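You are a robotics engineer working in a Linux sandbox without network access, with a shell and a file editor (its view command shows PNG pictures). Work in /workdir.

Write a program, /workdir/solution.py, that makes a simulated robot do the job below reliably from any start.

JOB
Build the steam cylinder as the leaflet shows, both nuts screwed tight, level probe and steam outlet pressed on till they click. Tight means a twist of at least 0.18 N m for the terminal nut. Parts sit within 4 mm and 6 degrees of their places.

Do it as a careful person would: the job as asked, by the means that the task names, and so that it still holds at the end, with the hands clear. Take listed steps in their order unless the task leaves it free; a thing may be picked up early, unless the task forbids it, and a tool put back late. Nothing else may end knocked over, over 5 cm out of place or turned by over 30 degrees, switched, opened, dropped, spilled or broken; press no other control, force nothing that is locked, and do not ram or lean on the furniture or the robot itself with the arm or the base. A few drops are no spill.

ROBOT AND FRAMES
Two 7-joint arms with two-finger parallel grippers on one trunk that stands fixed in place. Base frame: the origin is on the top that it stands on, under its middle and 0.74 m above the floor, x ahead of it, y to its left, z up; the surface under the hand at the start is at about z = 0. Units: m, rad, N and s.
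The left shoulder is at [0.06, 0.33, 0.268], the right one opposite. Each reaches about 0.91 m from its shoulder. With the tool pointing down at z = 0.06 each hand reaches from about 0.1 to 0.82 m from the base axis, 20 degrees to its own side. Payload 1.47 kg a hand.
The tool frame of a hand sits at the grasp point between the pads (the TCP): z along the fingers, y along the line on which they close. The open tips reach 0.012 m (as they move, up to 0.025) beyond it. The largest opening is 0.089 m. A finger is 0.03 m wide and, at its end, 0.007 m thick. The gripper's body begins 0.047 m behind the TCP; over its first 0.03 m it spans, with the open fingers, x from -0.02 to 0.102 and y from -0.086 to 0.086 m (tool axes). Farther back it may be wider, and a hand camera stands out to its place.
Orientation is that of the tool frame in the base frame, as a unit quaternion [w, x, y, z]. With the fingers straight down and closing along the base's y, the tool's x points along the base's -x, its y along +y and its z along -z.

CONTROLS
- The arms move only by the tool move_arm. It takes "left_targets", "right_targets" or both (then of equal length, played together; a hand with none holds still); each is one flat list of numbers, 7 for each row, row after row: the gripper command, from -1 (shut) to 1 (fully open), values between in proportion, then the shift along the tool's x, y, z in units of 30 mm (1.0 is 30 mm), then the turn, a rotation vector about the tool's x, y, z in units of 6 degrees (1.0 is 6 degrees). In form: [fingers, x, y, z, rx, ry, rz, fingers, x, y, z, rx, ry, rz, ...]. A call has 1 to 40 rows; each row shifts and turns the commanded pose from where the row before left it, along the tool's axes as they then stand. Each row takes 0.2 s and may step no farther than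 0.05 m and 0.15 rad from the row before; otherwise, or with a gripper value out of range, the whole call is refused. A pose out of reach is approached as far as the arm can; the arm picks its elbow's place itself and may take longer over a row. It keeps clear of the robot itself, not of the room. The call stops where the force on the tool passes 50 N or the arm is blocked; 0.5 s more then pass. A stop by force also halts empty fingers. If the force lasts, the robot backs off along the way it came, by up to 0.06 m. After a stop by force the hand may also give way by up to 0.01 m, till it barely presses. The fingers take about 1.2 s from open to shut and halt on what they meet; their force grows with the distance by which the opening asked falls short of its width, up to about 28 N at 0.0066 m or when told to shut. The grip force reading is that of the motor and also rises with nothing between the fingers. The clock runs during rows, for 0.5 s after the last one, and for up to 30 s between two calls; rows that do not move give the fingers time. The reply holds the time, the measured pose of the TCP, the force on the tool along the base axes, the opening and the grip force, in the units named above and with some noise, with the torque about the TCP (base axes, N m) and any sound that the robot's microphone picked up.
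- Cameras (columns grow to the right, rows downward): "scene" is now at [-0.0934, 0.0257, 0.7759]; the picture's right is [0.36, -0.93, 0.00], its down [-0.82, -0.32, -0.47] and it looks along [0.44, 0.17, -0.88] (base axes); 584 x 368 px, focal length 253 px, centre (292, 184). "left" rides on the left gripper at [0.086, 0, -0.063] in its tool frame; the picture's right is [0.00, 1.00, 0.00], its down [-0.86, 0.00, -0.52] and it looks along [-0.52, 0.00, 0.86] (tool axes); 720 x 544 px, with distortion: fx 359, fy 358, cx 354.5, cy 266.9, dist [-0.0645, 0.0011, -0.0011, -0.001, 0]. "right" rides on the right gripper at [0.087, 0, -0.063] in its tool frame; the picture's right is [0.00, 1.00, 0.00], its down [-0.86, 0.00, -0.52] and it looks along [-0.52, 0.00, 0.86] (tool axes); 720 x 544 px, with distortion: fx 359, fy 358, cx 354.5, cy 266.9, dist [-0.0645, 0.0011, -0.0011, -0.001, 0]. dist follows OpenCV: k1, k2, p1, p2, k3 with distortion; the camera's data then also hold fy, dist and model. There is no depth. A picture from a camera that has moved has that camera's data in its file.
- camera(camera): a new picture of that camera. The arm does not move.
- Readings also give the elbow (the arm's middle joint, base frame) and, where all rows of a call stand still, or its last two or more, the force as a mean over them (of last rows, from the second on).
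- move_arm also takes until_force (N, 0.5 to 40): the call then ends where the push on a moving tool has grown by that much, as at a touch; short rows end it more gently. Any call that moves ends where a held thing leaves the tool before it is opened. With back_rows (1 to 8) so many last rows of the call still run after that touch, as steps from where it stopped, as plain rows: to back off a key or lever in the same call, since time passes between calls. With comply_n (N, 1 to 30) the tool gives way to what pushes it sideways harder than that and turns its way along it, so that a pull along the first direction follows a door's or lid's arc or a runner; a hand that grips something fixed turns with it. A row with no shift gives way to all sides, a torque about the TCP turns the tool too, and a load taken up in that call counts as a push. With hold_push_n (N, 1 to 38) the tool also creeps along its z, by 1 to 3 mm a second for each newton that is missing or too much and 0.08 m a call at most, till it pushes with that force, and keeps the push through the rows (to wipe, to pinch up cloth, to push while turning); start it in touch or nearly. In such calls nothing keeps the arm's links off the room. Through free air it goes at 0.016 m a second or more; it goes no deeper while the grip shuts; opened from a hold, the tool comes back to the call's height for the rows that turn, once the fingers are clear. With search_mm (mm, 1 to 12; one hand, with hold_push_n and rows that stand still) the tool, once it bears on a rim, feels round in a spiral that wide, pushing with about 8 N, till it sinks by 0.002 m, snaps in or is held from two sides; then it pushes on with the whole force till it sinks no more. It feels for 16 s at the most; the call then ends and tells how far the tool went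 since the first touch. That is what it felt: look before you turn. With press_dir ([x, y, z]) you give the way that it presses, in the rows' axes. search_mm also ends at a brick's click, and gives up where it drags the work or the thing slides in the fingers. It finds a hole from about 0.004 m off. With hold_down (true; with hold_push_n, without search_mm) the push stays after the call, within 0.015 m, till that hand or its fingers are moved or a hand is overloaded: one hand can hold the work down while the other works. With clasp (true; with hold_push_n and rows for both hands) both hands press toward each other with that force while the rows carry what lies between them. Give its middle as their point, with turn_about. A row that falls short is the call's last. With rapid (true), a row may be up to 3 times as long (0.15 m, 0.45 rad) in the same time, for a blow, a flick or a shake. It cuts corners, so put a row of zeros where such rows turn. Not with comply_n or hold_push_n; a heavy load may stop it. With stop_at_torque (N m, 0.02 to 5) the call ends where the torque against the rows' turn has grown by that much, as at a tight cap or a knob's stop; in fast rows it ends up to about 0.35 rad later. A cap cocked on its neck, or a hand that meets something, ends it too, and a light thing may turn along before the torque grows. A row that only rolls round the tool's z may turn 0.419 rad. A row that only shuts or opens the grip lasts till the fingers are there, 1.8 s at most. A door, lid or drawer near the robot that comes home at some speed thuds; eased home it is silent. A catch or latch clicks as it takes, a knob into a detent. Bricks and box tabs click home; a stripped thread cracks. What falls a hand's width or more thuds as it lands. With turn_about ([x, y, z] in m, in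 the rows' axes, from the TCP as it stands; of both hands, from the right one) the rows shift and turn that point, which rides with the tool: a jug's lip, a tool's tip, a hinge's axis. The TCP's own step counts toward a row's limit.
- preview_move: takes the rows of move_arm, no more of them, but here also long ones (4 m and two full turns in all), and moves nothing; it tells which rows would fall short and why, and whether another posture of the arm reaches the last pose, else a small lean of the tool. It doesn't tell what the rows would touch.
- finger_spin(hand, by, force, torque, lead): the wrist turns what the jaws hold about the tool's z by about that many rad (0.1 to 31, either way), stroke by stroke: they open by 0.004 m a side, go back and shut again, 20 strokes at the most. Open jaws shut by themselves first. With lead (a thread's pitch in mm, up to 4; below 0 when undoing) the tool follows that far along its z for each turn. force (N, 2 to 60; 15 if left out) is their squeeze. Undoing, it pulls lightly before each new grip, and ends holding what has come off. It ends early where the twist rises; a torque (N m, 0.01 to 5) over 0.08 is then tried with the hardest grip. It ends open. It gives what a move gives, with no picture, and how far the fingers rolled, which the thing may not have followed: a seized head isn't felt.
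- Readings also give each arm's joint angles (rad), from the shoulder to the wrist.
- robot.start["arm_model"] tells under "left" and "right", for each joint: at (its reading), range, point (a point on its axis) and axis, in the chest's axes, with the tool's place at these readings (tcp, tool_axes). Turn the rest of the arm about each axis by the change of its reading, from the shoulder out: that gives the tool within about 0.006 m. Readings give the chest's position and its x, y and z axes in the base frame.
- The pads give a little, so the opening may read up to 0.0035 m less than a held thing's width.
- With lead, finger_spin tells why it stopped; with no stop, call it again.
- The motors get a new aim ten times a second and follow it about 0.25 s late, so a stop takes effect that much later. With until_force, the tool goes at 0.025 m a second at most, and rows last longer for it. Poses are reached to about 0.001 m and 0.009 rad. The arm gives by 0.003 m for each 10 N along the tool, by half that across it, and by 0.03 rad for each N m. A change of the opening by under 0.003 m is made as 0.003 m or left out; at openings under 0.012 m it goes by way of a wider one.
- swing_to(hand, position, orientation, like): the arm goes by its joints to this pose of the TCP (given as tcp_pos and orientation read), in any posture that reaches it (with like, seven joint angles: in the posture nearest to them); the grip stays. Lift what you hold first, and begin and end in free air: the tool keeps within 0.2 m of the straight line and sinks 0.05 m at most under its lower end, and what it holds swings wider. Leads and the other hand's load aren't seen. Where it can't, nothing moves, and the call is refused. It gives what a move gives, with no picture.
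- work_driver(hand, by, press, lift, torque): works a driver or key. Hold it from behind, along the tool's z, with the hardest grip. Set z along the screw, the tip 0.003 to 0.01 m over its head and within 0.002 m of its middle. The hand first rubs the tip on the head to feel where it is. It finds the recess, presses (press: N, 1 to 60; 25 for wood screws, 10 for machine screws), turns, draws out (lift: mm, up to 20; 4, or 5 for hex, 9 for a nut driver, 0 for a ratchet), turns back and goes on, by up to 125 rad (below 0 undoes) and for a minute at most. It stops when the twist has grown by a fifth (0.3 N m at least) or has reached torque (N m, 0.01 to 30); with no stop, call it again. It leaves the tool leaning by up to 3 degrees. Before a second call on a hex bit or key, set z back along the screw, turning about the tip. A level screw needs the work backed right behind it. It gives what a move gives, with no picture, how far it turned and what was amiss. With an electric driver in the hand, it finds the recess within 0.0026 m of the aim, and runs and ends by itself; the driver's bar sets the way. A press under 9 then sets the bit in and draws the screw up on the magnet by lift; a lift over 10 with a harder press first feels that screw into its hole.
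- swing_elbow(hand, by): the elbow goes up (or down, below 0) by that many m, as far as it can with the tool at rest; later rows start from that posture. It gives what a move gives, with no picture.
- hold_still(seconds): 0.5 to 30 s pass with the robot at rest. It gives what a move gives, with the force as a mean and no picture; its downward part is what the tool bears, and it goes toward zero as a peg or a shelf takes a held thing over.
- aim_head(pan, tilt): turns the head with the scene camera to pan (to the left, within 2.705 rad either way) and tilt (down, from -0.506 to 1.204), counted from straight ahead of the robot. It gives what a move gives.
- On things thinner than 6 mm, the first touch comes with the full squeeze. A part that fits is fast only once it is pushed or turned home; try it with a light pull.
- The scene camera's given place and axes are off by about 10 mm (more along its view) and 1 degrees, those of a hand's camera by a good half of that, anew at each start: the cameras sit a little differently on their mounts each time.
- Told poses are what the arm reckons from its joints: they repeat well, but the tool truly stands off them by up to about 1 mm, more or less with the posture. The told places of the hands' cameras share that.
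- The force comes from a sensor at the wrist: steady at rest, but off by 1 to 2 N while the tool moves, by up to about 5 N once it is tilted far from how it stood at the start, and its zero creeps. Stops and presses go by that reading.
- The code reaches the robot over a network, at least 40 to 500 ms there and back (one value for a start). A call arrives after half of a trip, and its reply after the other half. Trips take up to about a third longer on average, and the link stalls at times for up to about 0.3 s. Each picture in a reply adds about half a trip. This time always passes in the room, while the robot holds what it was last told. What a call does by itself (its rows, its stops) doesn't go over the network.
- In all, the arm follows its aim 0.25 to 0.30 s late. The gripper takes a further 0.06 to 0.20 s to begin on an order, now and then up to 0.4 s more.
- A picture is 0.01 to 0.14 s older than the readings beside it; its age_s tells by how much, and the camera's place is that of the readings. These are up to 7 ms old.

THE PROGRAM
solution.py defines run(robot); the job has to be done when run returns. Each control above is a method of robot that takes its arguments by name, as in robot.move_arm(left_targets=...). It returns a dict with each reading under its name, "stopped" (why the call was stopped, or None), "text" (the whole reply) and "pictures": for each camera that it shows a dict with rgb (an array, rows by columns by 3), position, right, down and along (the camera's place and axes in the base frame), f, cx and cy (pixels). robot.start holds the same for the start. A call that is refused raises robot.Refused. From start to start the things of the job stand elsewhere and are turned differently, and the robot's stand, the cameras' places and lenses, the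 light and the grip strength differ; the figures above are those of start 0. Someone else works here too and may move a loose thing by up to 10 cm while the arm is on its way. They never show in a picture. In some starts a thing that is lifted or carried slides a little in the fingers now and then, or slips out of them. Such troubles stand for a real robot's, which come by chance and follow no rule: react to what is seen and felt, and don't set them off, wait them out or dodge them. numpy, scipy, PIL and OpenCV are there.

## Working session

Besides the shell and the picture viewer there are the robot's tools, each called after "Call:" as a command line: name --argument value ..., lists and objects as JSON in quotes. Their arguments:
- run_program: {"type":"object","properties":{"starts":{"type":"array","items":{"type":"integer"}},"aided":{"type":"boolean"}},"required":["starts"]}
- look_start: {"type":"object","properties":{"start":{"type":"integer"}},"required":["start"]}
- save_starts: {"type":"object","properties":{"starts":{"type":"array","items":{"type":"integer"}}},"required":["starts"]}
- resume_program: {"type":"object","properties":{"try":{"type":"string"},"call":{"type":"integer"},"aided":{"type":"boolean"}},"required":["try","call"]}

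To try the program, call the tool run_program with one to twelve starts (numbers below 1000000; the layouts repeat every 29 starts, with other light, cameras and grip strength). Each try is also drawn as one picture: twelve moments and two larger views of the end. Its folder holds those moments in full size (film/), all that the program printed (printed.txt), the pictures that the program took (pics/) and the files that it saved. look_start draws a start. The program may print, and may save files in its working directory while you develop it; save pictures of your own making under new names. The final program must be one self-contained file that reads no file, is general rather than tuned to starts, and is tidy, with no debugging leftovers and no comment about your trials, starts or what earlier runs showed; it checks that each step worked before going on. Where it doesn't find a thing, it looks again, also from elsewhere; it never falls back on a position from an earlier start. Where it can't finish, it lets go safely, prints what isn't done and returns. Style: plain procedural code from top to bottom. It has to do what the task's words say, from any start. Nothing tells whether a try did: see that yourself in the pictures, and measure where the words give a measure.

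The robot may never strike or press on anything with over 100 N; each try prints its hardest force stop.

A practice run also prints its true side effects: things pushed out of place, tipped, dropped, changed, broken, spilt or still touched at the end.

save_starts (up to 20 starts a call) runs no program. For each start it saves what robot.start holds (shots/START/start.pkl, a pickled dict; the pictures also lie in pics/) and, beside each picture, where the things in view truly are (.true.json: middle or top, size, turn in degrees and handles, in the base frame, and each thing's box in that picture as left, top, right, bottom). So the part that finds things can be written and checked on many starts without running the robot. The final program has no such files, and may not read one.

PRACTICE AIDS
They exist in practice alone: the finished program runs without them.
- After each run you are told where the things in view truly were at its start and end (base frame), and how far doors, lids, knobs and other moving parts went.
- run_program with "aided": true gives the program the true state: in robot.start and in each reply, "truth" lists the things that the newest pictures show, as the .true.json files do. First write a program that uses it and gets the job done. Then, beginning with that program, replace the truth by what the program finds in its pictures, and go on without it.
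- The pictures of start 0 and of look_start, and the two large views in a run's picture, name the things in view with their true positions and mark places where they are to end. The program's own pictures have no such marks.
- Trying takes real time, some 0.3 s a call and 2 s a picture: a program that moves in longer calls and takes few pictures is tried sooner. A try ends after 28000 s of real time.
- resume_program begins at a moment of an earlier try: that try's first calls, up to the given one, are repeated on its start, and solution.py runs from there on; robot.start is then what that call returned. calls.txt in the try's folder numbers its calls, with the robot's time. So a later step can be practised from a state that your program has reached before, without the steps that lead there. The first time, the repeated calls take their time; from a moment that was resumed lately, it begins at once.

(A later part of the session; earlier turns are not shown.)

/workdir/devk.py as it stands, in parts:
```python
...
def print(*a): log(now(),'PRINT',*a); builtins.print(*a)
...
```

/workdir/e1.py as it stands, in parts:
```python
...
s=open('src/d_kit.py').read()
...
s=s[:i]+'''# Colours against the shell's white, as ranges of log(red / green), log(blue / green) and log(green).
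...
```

Call:
run_program --starts '[319,320,321,322,323,324,325,326,327,328,329,330]'

```text
start 319: the program ran to its end; ended at 1459 s after 740 calls; force stops 0; side effects: none; picture: runs/057_start319/film.png
truly, at the start (base frame, m): tall strainer middle [0.457, -0.158, 0.066], turned 125.0 degrees; electrode middle [0.43, 0.018, 0.092], turned -90.0 degrees; electrode middle [0.43, -0.047, 0.092], turned -90.0 degrees; spacer bar middle [0.225, 0.18, 0.027], turned -90.0 degrees; rim gasket middle [0.27, 0.37, 0.025], turned -90.0 degrees; cylinder lid middle [0.44, 0.37, 0.024], turned -90.0 degrees; sealing washer middle [0.32, 0.02, 0.024], turned -90.0 degrees; sealing washer middle [0.32, -0.04, 0.024], turned -90.0 degrees; terminal nut middle [0.197, 0.081, 0.019], turned -178.0 degrees; terminal nut middle [0.278, -0.028, 0.019], turned -131.0 degrees; level probe middle [0.197, -0.082, 0.02], turned 41.0 degrees; steam outlet middle [0.209, -0.143, 0.027], turned 124.0 degrees; cylinder shell middle [0.355, 0.18, 0.081], turned -90.0 degrees; cylinder kit board middle [0.355, 0.18, 0.024], turned -90.0 degrees; blue work t-shirt middle [0.358, -0.358, 0.048], its own corners (two of the hem, then the upper outer ends) [[0.349, -0.265, 0.009], [0.377, -0.368, 0.006], [0.228, -0.277, 0.016], [0.417, -0.289, 0.005]], the middle of its top edge [0.326, -0.467, 0.009], 12% lying open; white laundry tote middle [0.335, -0.366, 0.038], turned -180.0 degrees
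truly, at the end (base frame, m): electrode middle [0.356, 0.131, 0.104], turned -91.0 degrees; electrode middle [0.356, 0.23, 0.104], turned -90.0 degrees; rim gasket middle [0.356, 0.18, 0.14], turned -123.0 degrees; cylinder lid middle [0.355, 0.18, 0.154], turned -90.0 degrees; sealing washer middle [0.355, 0.13, 0.164], turned -66.0 degrees; terminal nut middle [0.356, 0.131, 0.174], turned 176.0 degrees; terminal nut middle [0.356, 0.23, 0.174], turned -94.0 degrees; level probe middle [0.307, 0.18, 0.15], turned 115.0 degrees; steam outlet middle [0.355, 0.18, 0.173], turned -107.0 degrees; blue work t-shirt middle [0.358, -0.358, 0.048], its own corners (two of the hem, then the upper outer ends) [[0.349, -0.265, 0.009], [0.377, -0.368, 0.006], [0.228, -0.277, 0.016], [0.417, -0.289, 0.005]], the middle of its top edge [0.326, -0.467, 0.009], 12% lying open; white laundry tote middle [0.335, -0.366, 0.038], turned -180.0 degrees; red lead middle [0.381, 0.651, 0.003]; yellow lead middle [0.381, 0.698, 0.003]; green lead middle [0.381, 0.745, 0.003]; blue lead middle [0.381, 0.791, 0.003]; cylinder leaflet middle [0.642, 0.385, 0.133], turned -90.0 degrees
The steam cylinder is built.

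start 320: the program ran to its end; ended at 1642 s after 854 calls; force stops 0; side effects: none; picture: runs/057_start320/film.png
truly, at the start (base frame, m): tall strainer middle [0.459, 0.012, 0.066], turned 2.0 degrees; electrode middle [0.43, -0.032, 0.092], turned -90.0 degrees; electrode middle [0.43, -0.097, 0.092], turned -90.0 degrees; spacer bar middle [0.225, 0.13, 0.027], turned -90.0 degrees; rim gasket middle [0.27, 0.32, 0.025], turned -90.0 degrees; cylinder lid middle [0.44, 0.32, 0.024], turned -90.0 degrees; sealing washer middle [0.32, -0.03, 0.024], turned -90.0 degrees; sealing washer middle [0.32, -0.09, 0.024], turned -90.0 degrees; terminal nut middle [0.286, -0.208, 0.019], turned -99.0 degrees; terminal nut middle [0.174, 0.098, 0.013], turned 75.0 degrees; level probe middle [0.291, -0.264, 0.02], turned 64.0 degrees; steam outlet middle [0.195, -0.13, 0.027], turned -143.0 degrees; cylinder shell middle [0.355, 0.13, 0.081], turned -90.0 degrees; cylinder kit board middle [0.355, 0.13, 0.024], turned -90.0 degrees; cylinder leaflet middle [0.637, 0.345, 0.133], turned -90.0 degrees; blue work t-shirt middle [0.358, -0.408, 0.048], its own corners (two of the hem, then the upper outer ends) [[0.349, -0.315, 0.009], [0.377, -0.418, 0.006], [0.228, -0.327, 0.016], [0.417, -0.339, 0.005]], the middle of its top edge [0.326, -0.517, 0.009], 12% lying open
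truly, at the end (base frame, m): electrode middle [0.355, 0.08, 0.104], turned -91.0 degrees; electrode middle [0.355, 0.18, 0.104], turned -91.0 degrees; cylinder lid middle [0.356, 0.13, 0.154], turned -90.0 degrees; sealing washer middle [0.355, 0.18, 0.164], turned -70.0 degrees; sealing washer middle [0.355, 0.08, 0.164], turned -77.0 degrees; terminal nut middle [0.355, 0.18, 0.174], turned -64.0 degrees; terminal nut middle [0.355, 0.08, 0.174], turned 71.0 degrees; level probe middle [0.307, 0.13, 0.151], turned 64.0 degrees; steam outlet middle [0.356, 0.13, 0.173], turned 17.0 degrees; blue work t-shirt middle [0.358, -0.408, 0.048], its own corners (two of the hem, then the upper outer ends) [[0.349, -0.315, 0.009], [0.377, -0.418, 0.006], [0.228, -0.327, 0.016], [0.417, -0.339, 0.005]], the middle of its top edge [0.326, -0.517, 0.009], 12% lying open; white laundry tote middle [0.335, -0.416, 0.038], turned -180.0 degrees; red lead middle [0.381, 0.601, 0.003]; yellow lead middle [0.381, 0.648, 0.003]; green lead middle [0.381, 0.695, 0.003]; blue lead middle [0.381, 0.741, 0.003]
The steam cylinder is built.

start 321: the program ran to its end; ended at 1665 s after 755 calls; force stops 0; side effects: none; picture: runs/057_start321/film.png
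truly, at the start (base frame, m): tall strainer middle [0.397, -0.123, 0.066], turned -64.0 degrees; electrode middle [0.43, 0.018, 0.092], turned -90.0 degrees; electrode middle [0.43, -0.047, 0.092], turned -90.0 degrees; spacer bar middle [0.225, 0.18, 0.027], turned -90.0 degrees; rim gasket middle [0.27, 0.37, 0.025], turned -90.0 degrees; cylinder lid middle [0.44, 0.37, 0.024], turned -90.0 degrees; sealing washer middle [0.32, 0.02, 0.024], turned -90.0 degrees; sealing washer middle [0.32, -0.04, 0.024], turned -90.0 degrees; terminal nut middle [0.217, -0.179, 0.019], turned -109.0 degrees; terminal nut middle [0.187, 0.075, 0.019], turned -145.0 degrees; level probe middle [0.201, -0.062, 0.02], turned -38.0 degrees; steam outlet middle [0.224, -0.014, 0.027], turned -84.0 degrees; cylinder shell middle [0.355, 0.18, 0.081], turned -90.0 degrees; cylinder kit board middle [0.355, 0.18, 0.024], turned -90.0 degrees; blue work t-shirt middle [0.358, -0.358, 0.048], its own corners (two of the hem, then the upper outer ends) [[0.349, -0.265, 0.009], [0.377, -0.368, 0.006], [0.228, -0.277, 0.016], [0.417, -0.289, 0.005]], the middle of its top edge [0.326, -0.467, 0.009], 12% lying open; cylinder leaflet middle [0.641, 0.384, 0.133], turned -89.0 degrees
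truly, at the end (base frame, m): electrode middle [0.355, 0.13, 0.104], turned -91.0 degrees; electrode middle [0.356, 0.23, 0.104], turned -91.0 degrees; cylinder lid middle [0.355, 0.18, 0.154], turned -90.0 degrees; sealing washer middle [0.356, 0.13, 0.164], turned -74.0 degrees; terminal nut middle [0.355, 0.13, 0.174], turned -76.0 degrees; terminal nut middle [0.356, 0.23, 0.174], turned -146.0 degrees; level probe middle [0.307, 0.18, 0.15], turned 119.0 degrees; steam outlet middle [0.355, 0.18, 0.173], turned -94.0 degrees; blue work t-shirt middle [0.358, -0.358, 0.048], its own corners (two of the hem, then the upper outer ends) [[0.349, -0.265, 0.009], [0.377, -0.368, 0.006], [0.228, -0.277, 0.016], [0.417, -0.289, 0.005]], the middle of its top edge [0.326, -0.467, 0.009], 12% lying open; white laundry tote middle [0.335, -0.366, 0.038], turned -180.0 degrees; red lead middle [0.381, 0.651, 0.003]; yellow lead middle [0.381, 0.698, 0.003]; green lead middle [0.381, 0.745, 0.003]; blue lead middle [0.381, 0.791, 0.003]; cylinder leaflet middle [0.641, 0.384, 0.133], turned -89.0 degrees
The steam cylinder is built.

start 322: the program ran to its end; ended at 1639 s after 822 calls; force stops 0; side effects: none; picture: runs/057_start322/film.png
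truly, at the start (base frame, m): tall strainer middle [0.47, -0.087, 0.066], turned 16.0 degrees; electrode middle [0.43, 0.018, 0.092], turned -90.0 degrees; electrode middle [0.43, -0.047, 0.092], turned -90.0 degrees; spacer bar middle [0.225, 0.18, 0.027], turned -90.0 degrees; rim gasket middle [0.27, 0.37, 0.025], turned -90.0 degrees; cylinder lid middle [0.44, 0.37, 0.024], turned -90.0 degrees; sealing washer middle [0.32, 0.02, 0.024], turned -90.0 degrees; sealing washer middle [0.32, -0.04, 0.024], turned -90.0 degrees; terminal nut middle [0.273, 0.05, 0.019], turned -9.0 degrees; terminal nut middle [0.227, -0.167, 0.019], turned -71.0 degrees; level probe middle [0.171, -0.126, 0.008], turned -161.0 degrees; steam outlet middle [0.206, 0.072, 0.027], turned -106.0 degrees; cylinder shell middle [0.355, 0.18, 0.081], turned -90.0 degrees; cylinder kit board middle [0.355, 0.18, 0.024], turned -90.0 degrees; cylinder leaflet middle [0.645, 0.363, 0.133], turned -89.0 degrees; blue work t-shirt middle [0.358, -0.358, 0.048], its own corners (two of the hem, then the upper outer ends) [[0.349, -0.265, 0.009], [0.377, -0.368, 0.006], [0.228, -0.277, 0.016], [0.417, -0.289, 0.005]], the middle of its top edge [0.326, -0.467, 0.009], 12% lying open
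truly, at the end (base frame, m): electrode middle [0.355, 0.131, 0.104], turned -90.0 degrees; electrode middle [0.354, 0.231, 0.104], turned -91.0 degrees; rim gasket middle [0.356, 0.181, 0.14], turned -118.0 degrees; cylinder lid middle [0.355, 0.18, 0.154], turned -89.0 degrees; sealing washer middle [0.354, 0.23, 0.164], turned -47.0 degrees; sealing washer middle [0.355, 0.131, 0.164], turned -83.0 degrees; terminal nut middle [0.354, 0.231, 0.174], turned 19.0 degrees; terminal nut middle [0.355, 0.131, 0.174], turned -46.0 degrees; level probe middle [0.307, 0.18, 0.15], turned 114.0 degrees; steam outlet middle [0.355, 0.18, 0.173], turned -115.0 degrees; blue work t-shirt middle [0.358, -0.358, 0.048], its own corners (two of the hem, then the upper outer ends) [[0.349, -0.265, 0.009], [0.377, -0.368, 0.006], [0.228, -0.277, 0.016], [0.417, -0.289, 0.005]], the middle of its top edge [0.326, -0.467, 0.009], 12% lying open; white laundry tote middle [0.335, -0.366, 0.038], turned -180.0 degrees; red lead middle [0.381, 0.651, 0.003]; yellow lead middle [0.381, 0.698, 0.003]; green lead middle [0.381, 0.745, 0.003]; blue lead middle [0.381, 0.791, 0.003]
Setback: the right hand was stopped: stopped in row 8 (right hand): the held thing left the tool; the commanded pose is now the measured one
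Setback: the left hand was stopped: stopped in row 4 (left hand): the held thing left the tool; the commanded pose is now the measured one
The steam cylinder is built.

start 323: the program ran to its end; ended at 1520 s after 845 calls; force stops 0; side effects: none; picture: runs/057_start323/film.png
truly, at the start (base frame, m): tall strainer middle [0.5, -0.022, 0.066], turned -155.0 degrees; electrode middle [0.43, 0.068, 0.092], turned -90.0 degrees; electrode middle [0.43, 0.003, 0.092], turned -90.0 degrees; spacer bar middle [0.225, 0.23, 0.027], turned -90.0 degrees; rim gasket middle [0.27, 0.42, 0.025], turned -90.0 degrees; cylinder lid middle [0.44, 0.42, 0.024], turned -90.0 degrees; sealing washer middle [0.32, 0.07, 0.024], turned -90.0 degrees; sealing washer middle [0.32, 0.01, 0.024], turned -90.0 degrees; terminal nut middle [0.212, 0.108, 0.019], turned -131.0 degrees; terminal nut middle [0.157, 0.004, 0.007], turned -44.0 degrees; level probe middle [0.295, -0.097, 0.02], turned 86.0 degrees; steam outlet middle [0.198, -0.057, 0.027], turned 62.0 degrees; cylinder shell middle [0.355, 0.23, 0.081], turned -90.0 degrees; cylinder kit board middle [0.355, 0.23, 0.024], turned -90.0 degrees; cylinder leaflet middle [0.644, 0.403, 0.133], turned -89.0 degrees; blue work t-shirt middle [0.358, -0.308, 0.048], its own corners (two of the hem, then the upper outer ends) [[0.349, -0.215, 0.009], [0.377, -0.319, 0.006], [0.228, -0.228, 0.016], [0.417, -0.239, 0.005]], the middle of its top edge [0.325, -0.417, 0.009], 12% lying open
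truly, at the end (base frame, m): electrode middle [0.355, 0.279, 0.104], turned -90.0 degrees; electrode middle [0.356, 0.18, 0.104], turned -90.0 degrees; rim gasket middle [0.356, 0.23, 0.14], turned -128.0 degrees; cylinder lid middle [0.356, 0.23, 0.154], turned -89.0 degrees; sealing washer middle [0.355, 0.279, 0.164], turned -65.0 degrees; terminal nut middle [0.356, 0.18, 0.174], turned -149.0 degrees; terminal nut middle [0.355, 0.279, 0.174], turned 10.0 degrees; level probe middle [0.308, 0.229, 0.15], turned -32.0 degrees; steam outlet middle [0.356, 0.23, 0.173], turned -103.0 degrees; blue work t-shirt middle [0.358, -0.308, 0.048], its own corners (two of the hem, then the upper outer ends) [[0.349, -0.215, 0.009], [0.377, -0.319, 0.006], [0.228, -0.228, 0.016], [0.417, -0.239, 0.005]], the middle of its top edge [0.325, -0.417, 0.009], 12% lying open; red plug middle [0.224, 0.688, 0.007], turned -90.0 degrees; red plug middle [0.224, 0.712, 0.007], turned -90.0 degrees; red lead middle [0.381, 0.7, 0.003]; white laundry tote middle [0.335, -0.316, 0.038], turned -180.0 degrees; yellow plug middle [0.224, 0.735, 0.007], turned -90.0 degrees; yellow lead middle [0.381, 0.748, 0.003]
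The steam cylinder is built.

start 324: the program ran to its end; ended at 1320 s after 724 calls; force stops 0; side effects: none; picture: runs/057_start324/film.png
truly, at the start (base frame, m): tall strainer middle [0.362, -0.268, 0.066], turned 14.0 degrees; electrode middle [0.43, -0.032, 0.092], turned -90.0 degrees; electrode middle [0.43, -0.097, 0.092], turned -90.0 degrees; spacer bar middle [0.225, 0.13, 0.027], turned -90.0 degrees; rim gasket middle [0.27, 0.32, 0.025], turned -90.0 degrees; cylinder lid middle [0.44, 0.32, 0.024], turned -90.0 degrees; sealing washer middle [0.32, -0.03, 0.024], turned -90.0 degrees; sealing washer middle [0.32, -0.09, 0.024], turned -90.0 degrees; terminal nut middle [0.244, 0.027, 0.019], turned 41.0 degrees; terminal nut middle [0.21, -0.072, 0.019], turned -89.0 degrees; level probe middle [0.31, -0.23, 0.02], turned -35.0 degrees; steam outlet middle [0.179, -0.141, 0.022], turned 63.0 degrees; cylinder shell middle [0.355, 0.13, 0.081], turned -90.0 degrees; cylinder kit board middle [0.355, 0.13, 0.024], turned -90.0 degrees; blue work t-shirt middle [0.358, -0.408, 0.048], its own corners (two of the hem, then the upper outer ends) [[0.349, -0.315, 0.009], [0.377, -0.419, 0.006], [0.228, -0.328, 0.016], [0.417, -0.339, 0.005]], the middle of its top edge [0.325, -0.517, 0.009], 12% lying open; white laundry tote middle [0.335, -0.416, 0.038], turned -180.0 degrees
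truly, at the end (base frame, m): electrode middle [0.355, 0.18, 0.104], turned -91.0 degrees; electrode middle [0.355, 0.08, 0.104], turned -91.0 degrees; cylinder lid middle [0.356, 0.13, 0.154], turned -90.0 degrees; sealing washer middle [0.356, 0.18, 0.164], turned -61.0 degrees; sealing washer middle [0.356, 0.08, 0.164], turned -76.0 degrees; terminal nut middle [0.355, 0.08, 0.174], turned 6.0 degrees; terminal nut middle [0.355, 0.18, 0.174], turned -43.0 degrees; level probe middle [0.308, 0.129, 0.151], turned 56.0 degrees; steam outlet middle [0.356, 0.13, 0.173], turned -93.0 degrees; blue work t-shirt middle [0.358, -0.408, 0.048], its own corners (two of the hem, then the upper outer ends) [[0.349, -0.315, 0.009], [0.377, -0.419, 0.006], [0.228, -0.328, 0.016], [0.417, -0.339, 0.005]], the middle of its top edge [0.325, -0.517, 0.009], 12% lying open; white laundry tote middle [0.335, -0.416, 0.038], turned -180.0 degrees; red lead middle [0.381, 0.6, 0.003]; yellow lead middle [0.381, 0.648, 0.003]; green lead middle [0.381, 0.694, 0.003]; blue lead middle [0.381, 0.741, 0.003]
The steam cylinder is built.

start 325: the program ran to its end; ended at 1523 s after 861 calls; force stops 0; side effects: none; picture: runs/057_start325/film.png
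truly, at the start (base frame, m): tall strainer middle [0.497, -0.056, 0.066], turned 8.0 degrees; electrode middle [0.43, 0.018, 0.092], turned -90.0 degrees; electrode middle [0.43, -0.047, 0.092], turned -90.0 degrees; spacer bar middle [0.225, 0.18, 0.027], turned -90.0 degrees; rim gasket middle [0.27, 0.37, 0.025], turned -90.0 degrees; cylinder lid middle [0.44, 0.37, 0.024], turned -90.0 degrees; sealing washer middle [0.32, 0.02, 0.024], turned -90.0 degrees; sealing washer middle [0.32, -0.04, 0.024], turned -90.0 degrees; terminal nut middle [0.34, -0.17, 0.019], turned 167.0 degrees; terminal nut middle [0.26, -0.117, 0.019], turned 177.0 degrees; level probe middle [0.216, -0.168, 0.02], turned -8.0 degrees; steam outlet middle [0.273, -0.2, 0.027], turned 177.0 degrees; cylinder shell middle [0.355, 0.18, 0.081], turned -90.0 degrees; cylinder kit board middle [0.355, 0.18, 0.024], turned -90.0 degrees; cylinder leaflet middle [0.638, 0.382, 0.133], turned -90.0 degrees; blue work t-shirt middle [0.358, -0.358, 0.048], its own corners (two of the hem, then the upper outer ends) [[0.349, -0.265, 0.009], [0.377, -0.368, 0.006], [0.228, -0.277, 0.016], [0.417, -0.289, 0.005]], the middle of its top edge [0.326, -0.467, 0.009], 12% lying open
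truly, at the end (base frame, m): electrode middle [0.355, 0.13, 0.104], turned -91.0 degrees; electrode middle [0.356, 0.23, 0.104], turned -90.0 degrees; rim gasket middle [0.356, 0.179, 0.14], turned -102.0 degrees; cylinder lid middle [0.356, 0.179, 0.154], turned -90.0 degrees; sealing washer middle [0.355, 0.13, 0.164], turned -60.0 degrees; sealing washer middle [0.356, 0.23, 0.164], turned -64.0 degrees; terminal nut middle [0.356, 0.23, 0.174], turned -155.0 degrees; terminal nut middle [0.355, 0.13, 0.174], turned -156.0 degrees; level probe middle [0.308, 0.18, 0.15], turned 9.0 degrees; steam outlet middle [0.356, 0.179, 0.173], turned -96.0 degrees; blue work t-shirt middle [0.358, -0.358, 0.048], its own corners (two of the hem, then the upper outer ends) [[0.349, -0.265, 0.009], [0.377, -0.368, 0.006], [0.228, -0.277, 0.016], [0.417, -0.289, 0.005]], the middle of its top edge [0.326, -0.467, 0.009], 12% lying open; white laundry tote middle [0.335, -0.366, 0.038], turned -180.0 degrees; red lead middle [0.381, 0.651, 0.003]; yellow lead middle [0.381, 0.698, 0.003]; green lead middle [0.381, 0.745, 0.003]; blue lead middle [0.381, 0.791, 0.003]
Setback: the right hand was stopped: stopped in row 8 (right hand): the held thing left the tool; the commanded pose is now the measured one
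Setback: the gasket does not sit in its place
Setback: the left hand was stopped: stopped in row 4 (left hand): the held thing left the tool; the commanded pose is now the measured one
The steam cylinder is built.

start 326: the program ran to its end; ended at 1587 s after 797 calls; force stops 0; side effects: none; picture: runs/057_start326/film.png
truly, at the start (base frame, m): tall strainer middle [0.581, 0.075, 0.015], turned -89.0 degrees; electrode middle [0.43, 0.018, 0.092], turned -90.0 degrees; electrode middle [0.43, -0.047, 0.092], turned -90.0 degrees; spacer bar middle [0.225, 0.18, 0.027], turned -90.0 degrees; rim gasket middle [0.27, 0.37, 0.025], turned -90.0 degrees; cylinder lid middle [0.44, 0.37, 0.024], turned -90.0 degrees; sealing washer middle [0.32, 0.02, 0.024], turned -90.0 degrees; sealing washer middle [0.32, -0.04, 0.024], turned -90.0 degrees; terminal nut middle [0.222, -0.161, 0.019], turned -97.0 degrees; terminal nut middle [0.283, -0.173, 0.019], turned -112.0 degrees; level probe middle [0.337, -0.078, 0.02], turned -61.0 degrees; steam outlet middle [0.225, 0.017, 0.027], turned -81.0 degrees; cylinder shell middle [0.355, 0.18, 0.081], turned -90.0 degrees; blue work t-shirt middle [0.358, -0.358, 0.048], its own corners (two of the hem, then the upper outer ends) [[0.349, -0.265, 0.009], [0.377, -0.368, 0.006], [0.228, -0.277, 0.016], [0.417, -0.289, 0.005]], the middle of its top edge [0.326, -0.467, 0.009], 12% lying open; cylinder kit board middle [0.355, 0.18, 0.024], turned -90.0 degrees; white laundry tote middle [0.335, -0.366, 0.038], turned -180.0 degrees
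truly, at the end (base frame, m): electrode middle [0.355, 0.131, 0.104], turned -90.0 degrees; electrode middle [0.354, 0.23, 0.104], turned -90.0 degrees; cylinder lid middle [0.355, 0.181, 0.154], turned -89.0 degrees; sealing washer middle [0.356, 0.131, 0.164], turned -76.0 degrees; sealing washer middle [0.355, 0.231, 0.164], turned -76.0 degrees; terminal nut middle [0.355, 0.23, 0.174], turned -42.0 degrees; terminal nut middle [0.355, 0.131, 0.174], turned -93.0 degrees; level probe middle [0.307, 0.18, 0.15], turned 114.0 degrees; steam outlet middle [0.355, 0.181, 0.173], turned 35.0 degrees; blue work t-shirt middle [0.358, -0.358, 0.048], its own corners (two of the hem, then the upper outer ends) [[0.349, -0.265, 0.009], [0.377, -0.368, 0.006], [0.228, -0.277, 0.016], [0.417, -0.289, 0.005]], the middle of its top edge [0.326, -0.467, 0.009], 12% lying open; white laundry tote middle [0.335, -0.366, 0.038], turned -180.0 degrees; red lead middle [0.381, 0.651, 0.003]; yellow lead middle [0.381, 0.698, 0.003]; green lead middle [0.381, 0.745, 0.003]; blue lead middle [0.381, 0.791, 0.003]
The steam cylinder is built.

start 327: the program ran to its end; ended at 1435 s after 806 calls; force stops 0; side effects: none; picture: runs/057_start327/film.png
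truly, at the start (base frame, m): tall strainer middle [0.396, -0.134, 0.066], turned 178.0 degrees; electrode middle [0.43, 0.018, 0.092], turned -90.0 degrees; electrode middle [0.43, -0.047, 0.092], turned -90.0 degrees; spacer bar middle [0.225, 0.18, 0.027], turned -90.0 degrees; rim gasket middle [0.27, 0.37, 0.025], turned -90.0 degrees; cylinder lid middle [0.44, 0.37, 0.024], turned -90.0 degrees; sealing washer middle [0.32, 0.02, 0.024], turned -90.0 degrees; sealing washer middle [0.32, -0.04, 0.024], turned -90.0 degrees; terminal nut middle [0.2, -0.073, 0.019], turned 36.0 degrees; terminal nut middle [0.314, -0.157, 0.019], turned 34.0 degrees; level probe middle [0.288, 0.004, 0.02], turned 0.0 degrees; steam outlet middle [0.189, 0.043, 0.026], turned -39.0 degrees; cylinder shell middle [0.355, 0.18, 0.081], turned -90.0 degrees; cylinder kit board middle [0.355, 0.18, 0.024], turned -90.0 degrees; cylinder leaflet middle [0.643, 0.44, 0.133], turned -91.0 degrees; blue work t-shirt middle [0.358, -0.358, 0.048], its own corners (two of the hem, then the upper outer ends) [[0.349, -0.265, 0.009], [0.377, -0.369, 0.006], [0.228, -0.278, 0.016], [0.417, -0.289, 0.005]], the middle of its top edge [0.325, -0.467, 0.009], 12% lying open
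truly, at the end (base frame, m): electrode middle [0.356, 0.129, 0.104], turned -91.0 degrees; electrode middle [0.355, 0.229, 0.104], turned -90.0 degrees; rim gasket middle [0.357, 0.179, 0.14], turned -127.0 degrees; cylinder lid middle [0.356, 0.18, 0.154], turned -89.0 degrees; sealing washer middle [0.356, 0.13, 0.164], turned -115.0 degrees; sealing washer middle [0.355, 0.229, 0.164], turned -79.0 degrees; terminal nut middle [0.356, 0.129, 0.174], turned 72.0 degrees; terminal nut middle [0.355, 0.229, 0.174], turned 61.0 degrees; level probe middle [0.308, 0.179, 0.15], turned -79.0 degrees; steam outlet middle [0.356, 0.18, 0.173], turned -104.0 degrees; blue work t-shirt middle [0.358, -0.358, 0.048], its own corners (two of the hem, then the upper outer ends) [[0.349, -0.265, 0.009], [0.377, -0.369, 0.006], [0.228, -0.278, 0.016], [0.417, -0.289, 0.005]], the middle of its top edge [0.325, -0.467, 0.009], 12% lying open; white laundry tote middle [0.335, -0.366, 0.038], turned -180.0 degrees; red lead middle [0.381, 0.65, 0.003]; yellow lead middle [0.381, 0.698, 0.003]; green lead middle [0.381, 0.744, 0.003]; blue lead middle [0.381, 0.791, 0.003]
Setback: the fingers missed the probe
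The steam cylinder is built.

start 328: the program ran to its end; ended at 1335 s after 733 calls; force stops 0; side effects: none; picture: runs/057_start328/film.png
truly, at the start (base frame, m): tall strainer middle [0.431, -0.197, 0.066], turned -156.0 degrees; electrode middle [0.43, 0.018, 0.092], turned -90.0 degrees; electrode middle [0.43, -0.047, 0.092], turned -90.0 degrees; spacer bar middle [0.225, 0.18, 0.027], turned -90.0 degrees; rim gasket middle [0.27, 0.37, 0.025], turned -90.0 degrees; cylinder lid middle [0.44, 0.37, 0.024], turned -90.0 degrees; sealing washer middle [0.32, 0.02, 0.024], turned -90.0 degrees; sealing washer middle [0.32, -0.04, 0.024], turned -90.0 degrees; terminal nut middle [0.221, -0.114, 0.019], turned 11.0 degrees; terminal nut middle [0.258, -0.062, 0.019], turned 165.0 degrees; level probe middle [0.217, -0.157, 0.02], turned 55.0 degrees; steam outlet middle [0.328, -0.083, 0.027], turned -103.0 degrees; cylinder shell middle [0.355, 0.18, 0.081], turned -90.0 degrees; blue work t-shirt middle [0.358, -0.358, 0.048], its own corners (two of the hem, then the upper outer ends) [[0.349, -0.265, 0.009], [0.377, -0.368, 0.006], [0.228, -0.277, 0.016], [0.417, -0.289, 0.005]], the middle of its top edge [0.326, -0.467, 0.009], 12% lying open; cylinder kit board middle [0.355, 0.18, 0.024], turned -90.0 degrees; white laundry tote middle [0.335, -0.366, 0.038], turned -180.0 degrees
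truly, at the end (base frame, m): electrode middle [0.355, 0.13, 0.104], turned -91.0 degrees; electrode middle [0.355, 0.23, 0.104], turned -91.0 degrees; rim gasket middle [0.356, 0.179, 0.14], turned -136.0 degrees; cylinder lid middle [0.355, 0.181, 0.154], turned -90.0 degrees; sealing washer middle [0.355, 0.13, 0.164], turned -75.0 degrees; sealing washer middle [0.355, 0.23, 0.164], turned -110.0 degrees; terminal nut middle [0.355, 0.23, 0.174], turned 61.0 degrees; terminal nut middle [0.355, 0.13, 0.174], turned -166.0 degrees; level probe middle [0.307, 0.18, 0.15], turned 98.0 degrees; steam outlet middle [0.355, 0.181, 0.173], turned -106.0 degrees; blue work t-shirt middle [0.358, -0.358, 0.048], its own corners (two of the hem, then the upper outer ends) [[0.349, -0.265, 0.009], [0.377, -0.368, 0.006], [0.228, -0.277, 0.016], [0.417, -0.289, 0.005]], the middle of its top edge [0.326, -0.467, 0.009], 12% lying open; white laundry tote middle [0.335, -0.366, 0.038], turned -180.0 degrees; red lead middle [0.381, 0.651, 0.003]; yellow lead middle [0.381, 0.698, 0.003]; green lead middle [0.381, 0.745, 0.003]; blue lead middle [0.381, 0.791, 0.003]
The steam cylinder is built.

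start 329: the program ran to its end; ended at 1459 s after 788 calls; force stops 0; side effects: none; picture: runs/057_start329/film.png
truly, at the start (base frame, m): tall strainer middle [0.499, -0.017, 0.066], turned -151.0 degrees; electrode middle [0.43, -0.082, 0.092], turned -90.0 degrees; electrode middle [0.43, -0.147, 0.092], turned -90.0 degrees; spacer bar middle [0.225, 0.08, 0.027], turned -90.0 degrees; rim gasket middle [0.27, 0.27, 0.025], turned -90.0 degrees; cylinder lid middle [0.44, 0.27, 0.024], turned -90.0 degrees; sealing washer middle [0.32, -0.08, 0.024], turned -90.0 degrees; sealing washer middle [0.32, -0.14, 0.024], turned -90.0 degrees; terminal nut middle [0.279, -0.235, 0.019], turned -163.0 degrees; terminal nut middle [0.307, -0.037, 0.019], turned -61.0 degrees; level probe middle [0.217, -0.294, 0.02], turned -2.0 degrees; steam outlet middle [0.132, -0.134, 0.015], turned -177.0 degrees; cylinder shell middle [0.355, 0.08, 0.081], turned -90.0 degrees; cylinder leaflet middle [0.639, 0.303, 0.133], turned -89.0 degrees; cylinder kit board middle [0.355, 0.08, 0.024], turned -90.0 degrees
truly, at the end (base frame, m): electrode middle [0.355, 0.031, 0.104], turned -90.0 degrees; electrode middle [0.355, 0.131, 0.104], turned -90.0 degrees; rim gasket middle [0.355, 0.081, 0.14], turned -61.0 degrees; cylinder lid middle [0.355, 0.08, 0.154], turned -90.0 degrees; sealing washer middle [0.355, 0.13, 0.164], turned -63.0 degrees; sealing washer middle [0.355, 0.03, 0.164], turned -81.0 degrees; terminal nut middle [0.355, 0.031, 0.174], turned -144.0 degrees; terminal nut middle [0.355, 0.131, 0.174], turned 139.0 degrees; level probe middle [0.307, 0.08, 0.15], turned 45.0 degrees; steam outlet middle [0.355, 0.08, 0.173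], turned 32.0 degrees; blue work t-shirt middle [0.358, -0.458, 0.048], its own corners (two of the hem, then the upper outer ends) [[0.349, -0.365, 0.009], [0.377, -0.468, 0.006], [0.228, -0.377, 0.016], [0.417, -0.389, 0.005]], the middle of its top edge [0.326, -0.567, 0.009], 12% lying open; white laundry tote middle [0.335, -0.466, 0.038], turned -180.0 degrees; red lead middle [0.381, 0.551, 0.003]; yellow lead middle [0.381, 0.598, 0.003]; green lead middle [0.381, 0.645, 0.003]; blue lead middle [0.381, 0.691, 0.003]
The steam cylinder is built.

start 330: the program ran to its end; ended at 1433 s after 791 calls; force stops 0; side effects: none; picture: runs/057_start330/film.png
truly, at the start (base frame, m): tall strainer middle [0.52, -0.15, 0.066], turned -167.0 degrees; electrode middle [0.43, -0.082, 0.092], turned -90.0 degrees; electrode middle [0.43, -0.147, 0.092], turned -90.0 degrees; spacer bar middle [0.225, 0.08, 0.027], turned -90.0 degrees; rim gasket middle [0.27, 0.27, 0.025], turned -90.0 degrees; cylinder lid middle [0.44, 0.27, 0.024], turned -90.0 degrees; sealing washer middle [0.32, -0.08, 0.024], turned -90.0 degrees; sealing washer middle [0.32, -0.14, 0.024], turned -90.0 degrees; terminal nut middle [0.177, -0.273, 0.012], turned -62.0 degrees; terminal nut middle [0.207, -0.063, 0.019], turned -117.0 degrees; level probe middle [0.254, -0.308, 0.02], turned 15.0 degrees; steam outlet middle [0.245, -0.247, 0.027], turned 143.0 degrees; cylinder shell middle [0.355, 0.08, 0.081], turned -90.0 degrees; cylinder kit board middle [0.355, 0.08, 0.024], turned -90.0 degrees; blue work t-shirt middle [0.358, -0.458, 0.048], its own corners (two of the hem, then the upper outer ends) [[0.349, -0.365, 0.009], [0.377, -0.468, 0.006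], [0.228, -0.377, 0.016], [0.417, -0.389, 0.005]], the middle of its top edge [0.326, -0.567, 0.009], 12% lying open; cylinder leaflet middle [0.637, 0.295, 0.133], turned -90.0 degrees
truly, at the end (base frame, m): electrode middle [0.354, 0.03, 0.104], turned -91.0 degrees; electrode middle [0.355, 0.131, 0.104], turned -90.0 degrees; rim gasket middle [0.356, 0.081, 0.14], turned -58.0 degrees; cylinder lid middle [0.355, 0.08, 0.154], turned -90.0 degrees; sealing washer middle [0.354, 0.031, 0.164], turned -75.0 degrees; sealing washer middle [0.355, 0.13, 0.164], turned -64.0 degrees; terminal nut middle [0.354, 0.03, 0.174], turned -142.0 degrees; terminal nut middle [0.356, 0.131, 0.174], turned -79.0 degrees; level probe middle [0.307, 0.081, 0.151], turned 85.0 degrees; steam outlet middle [0.355, 0.08, 0.173], turned -15.0 degrees; blue work t-shirt middle [0.358, -0.458, 0.048], its own corners (two of the hem, then the upper outer ends) [[0.349, -0.365, 0.009], [0.377, -0.468, 0.006], [0.228, -0.377, 0.016], [0.417, -0.389, 0.005]], the middle of its top edge [0.326, -0.567, 0.009], 12% lying open; white laundry tote middle [0.335, -0.466, 0.038], turned -180.0 degrees; red lead middle [0.381, 0.551, 0.003]; yellow lead middle [0.381, 0.598, 0.003]; green lead middle [0.381, 0.645, 0.003]; blue lead middle [0.381, 0.691, 0.003]
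The steam cylinder is built.
```

```bash
cd /workdir
cat > t128.py <<'EOF'
import cv2,glob,json,numpy as np,sys
def pics(d): return sorted(glob.glob(d+'/pics/*.png'),key=lambda f:int(f.split('/')[-1].split('_')[0]))
def lab(i,t): i=cv2.resize(i,(480,363)); cv2.putText(i,str(t),(3,14),0,.6,(0,255,255),2); return i
def grid(ims): return np.vstack([np.hstack(ims[k:k+4]) for k in range(0,len(ims),4)])
def share(i):
    b,g,r=[i[...,k].astype(float)+1 for k in range(3)]
    return ((r/g>1.9)&(b/g>.65)&(r>60)).mean(),((r/g>1.5)&(b/g<.65)&(r>120)).mean(),((g/r>1.35)&(g/b>1.15)&(g>50)).mean()
run,lo=sys.argv[1],int(sys.argv[2]); end=[];inner=[]
for n in range(lo,lo+12):
    d='runs/%s_start%d'%(run,n); fs=pics(d); end.append(lab(cv2.imread(fs[-1]),n)); last=None
    for f in fs[15:]:
        i=cv2.imread(f); s=share(i[60:400,200:520])
        if s[0]>.01 and s[2]>.001: last=i
    inner.append(lab(last,n))
cv2.imwrite('v1.png',grid(end)); cv2.imwrite('v2.png',grid(inner))
EOF
python3 t128.py 057 319
```

```text
(no output)
```

View /workdir/v1.png

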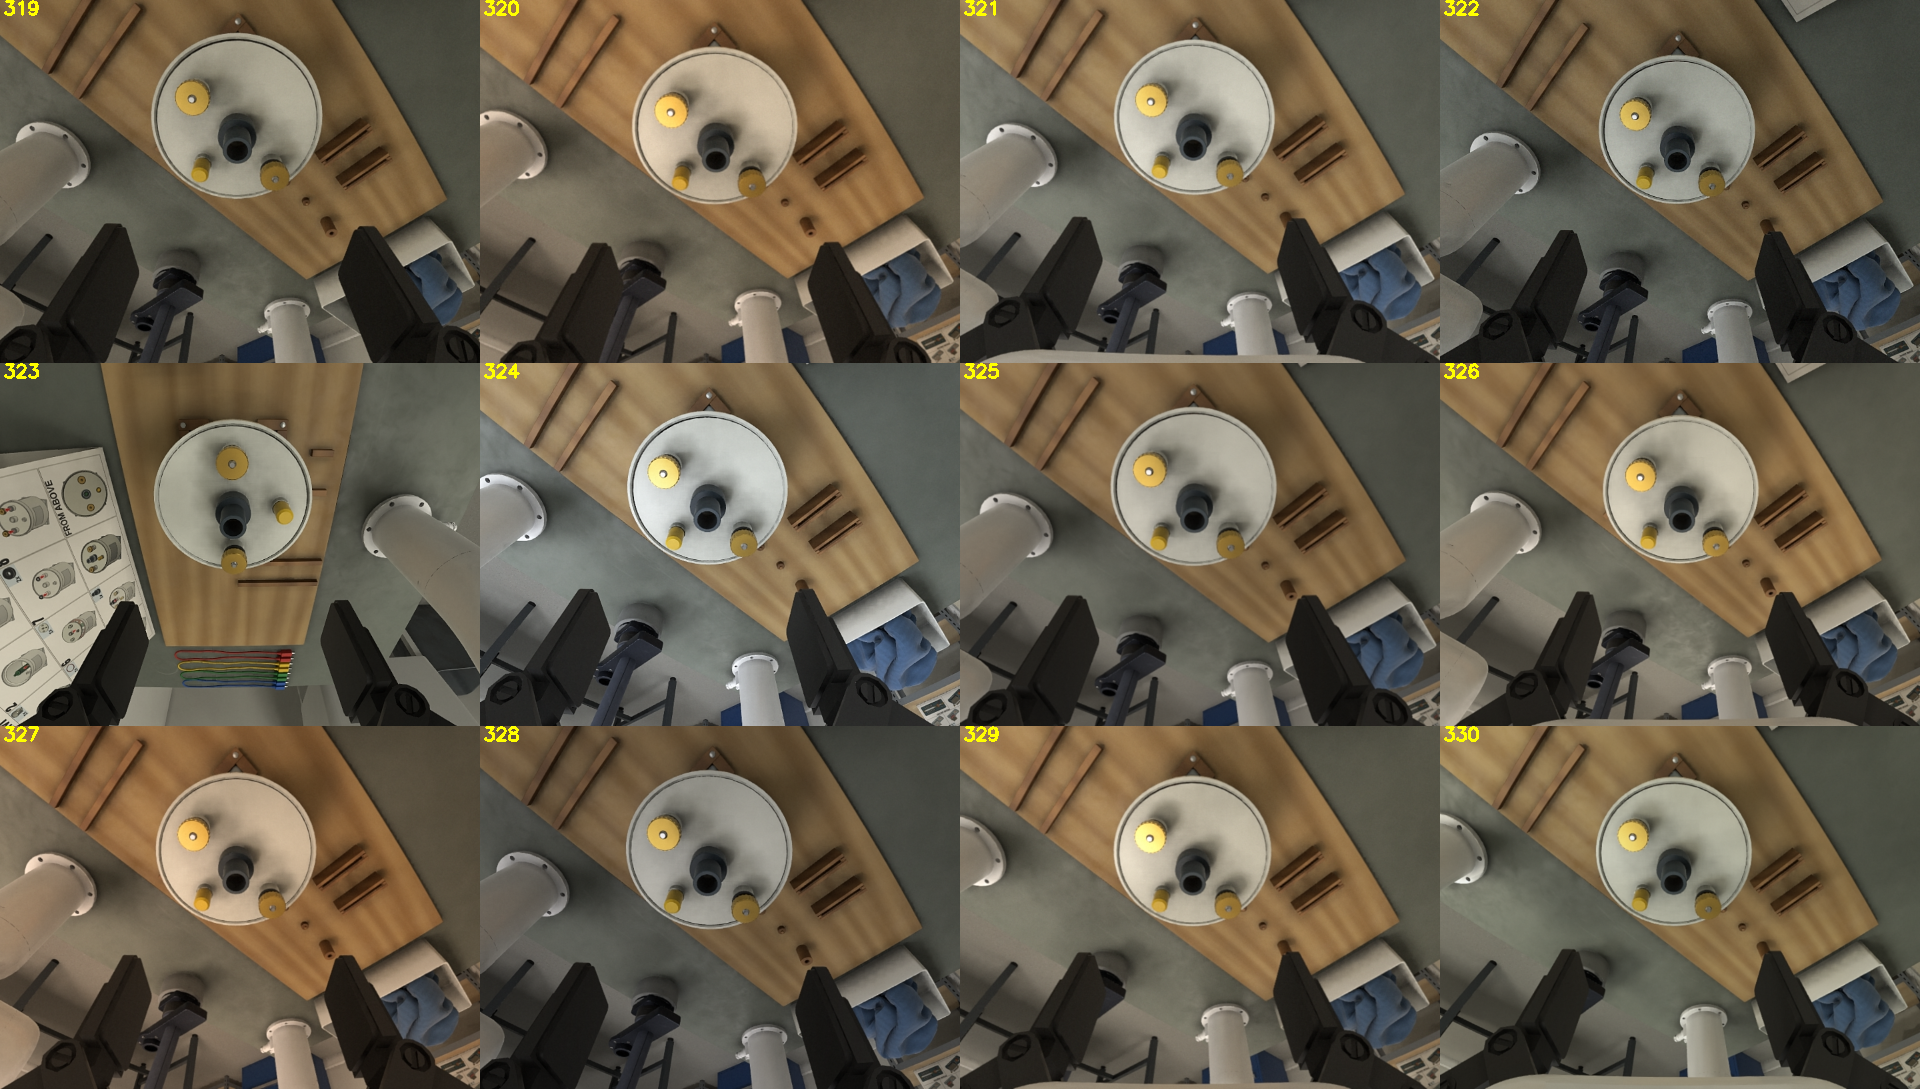

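View /workdir/v2.png

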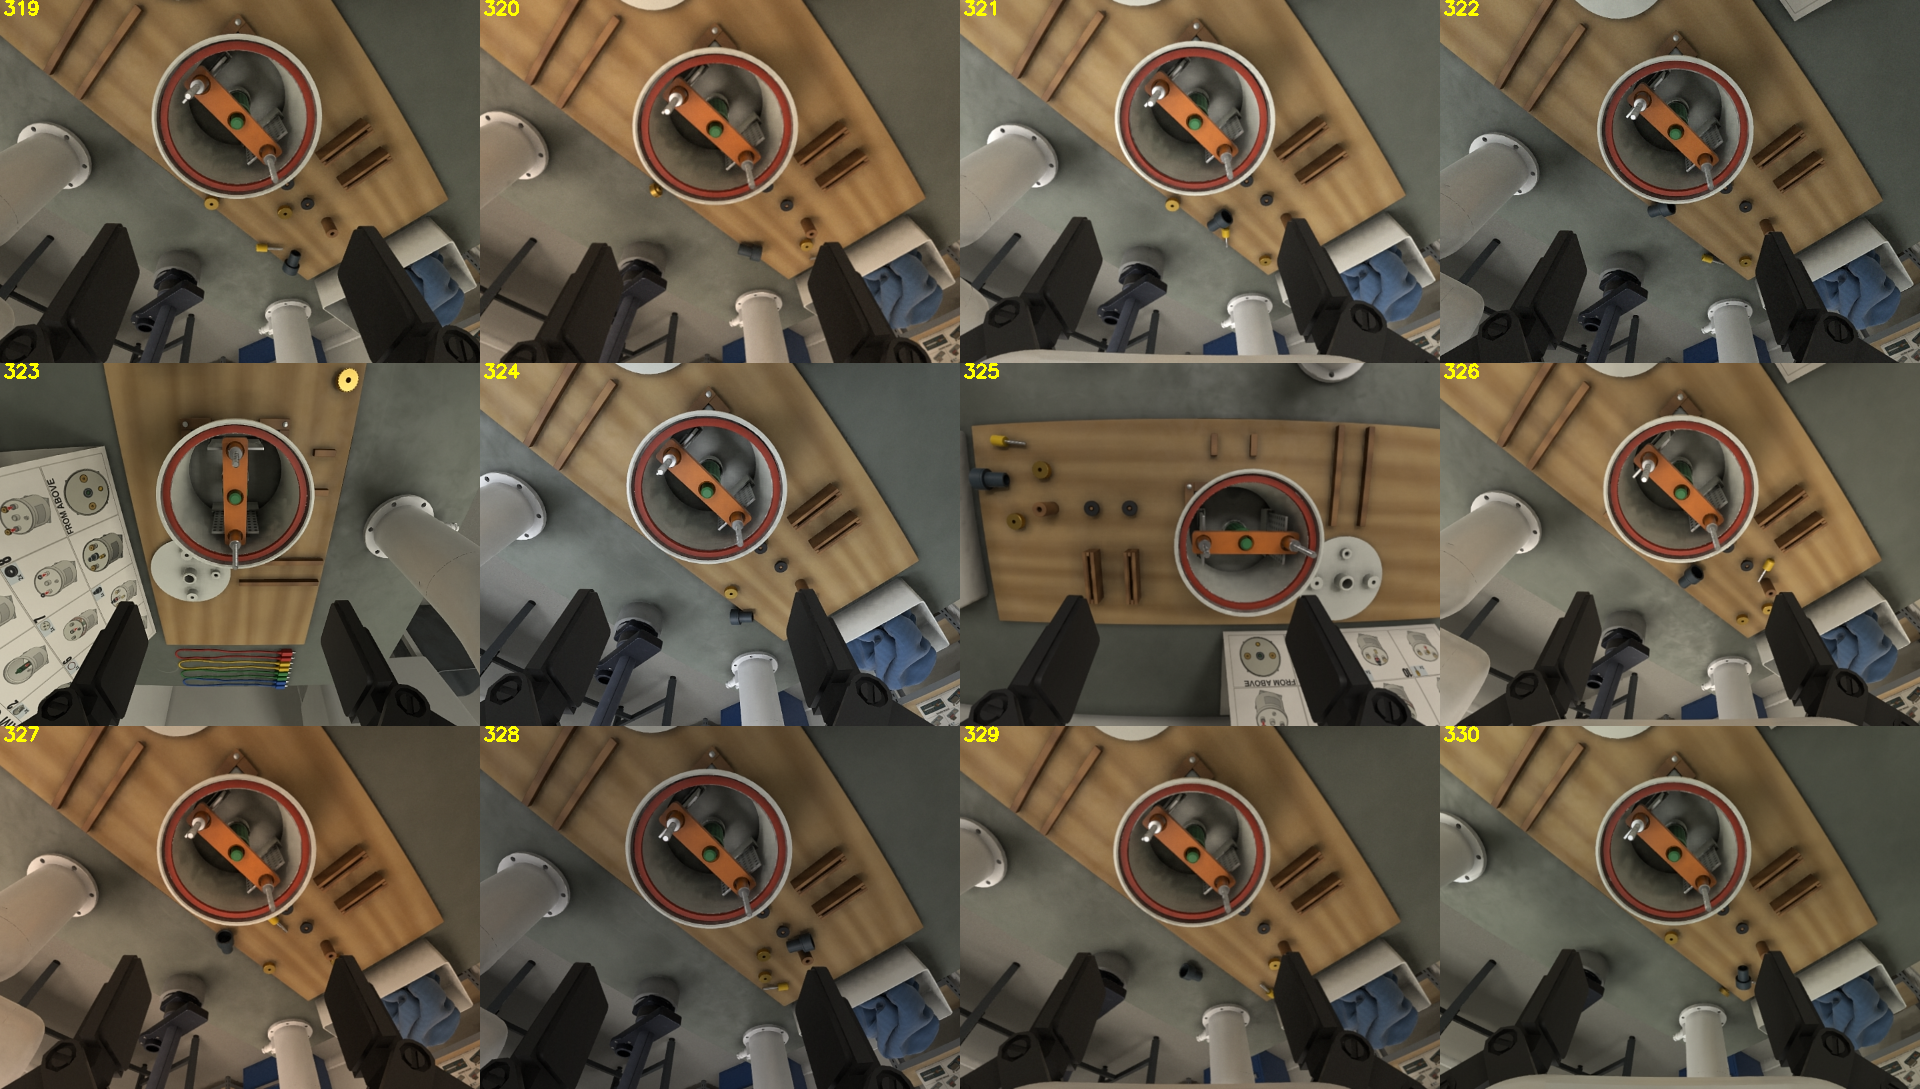

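```bash
cd /workdir; python3 t128.py 056 307; cat > t129.py <<'EOF'
exec(open('/workdir/t128.py').read().split('run,lo=')[0])
fs=pics('runs/057_start325'); ks=[k for k,f in enumerate(fs) if k>15 and share(cv2.imread(f))[0]>.012]
print(ks)
k0=[k for k in ks if k>40][0]
sel=fs[ks[-1]-23:ks[-1]+1]
ims=[cv2.resize(lab(cv2.imread(f),f.split('/')[-1]),(320,242)) for f in sel]
cv2.imwrite('v1.png',np.vstack([np.hstack(ims[k:k+6]) for k in range(0,24,6)]))
EOF
python3 t129.py
```

```text
[40, 52, 53, 54, 55, 56, 57, 58, 59, 60, 61, 63, 66, 67, 68, 69, 73, 74, 75, 76]
```

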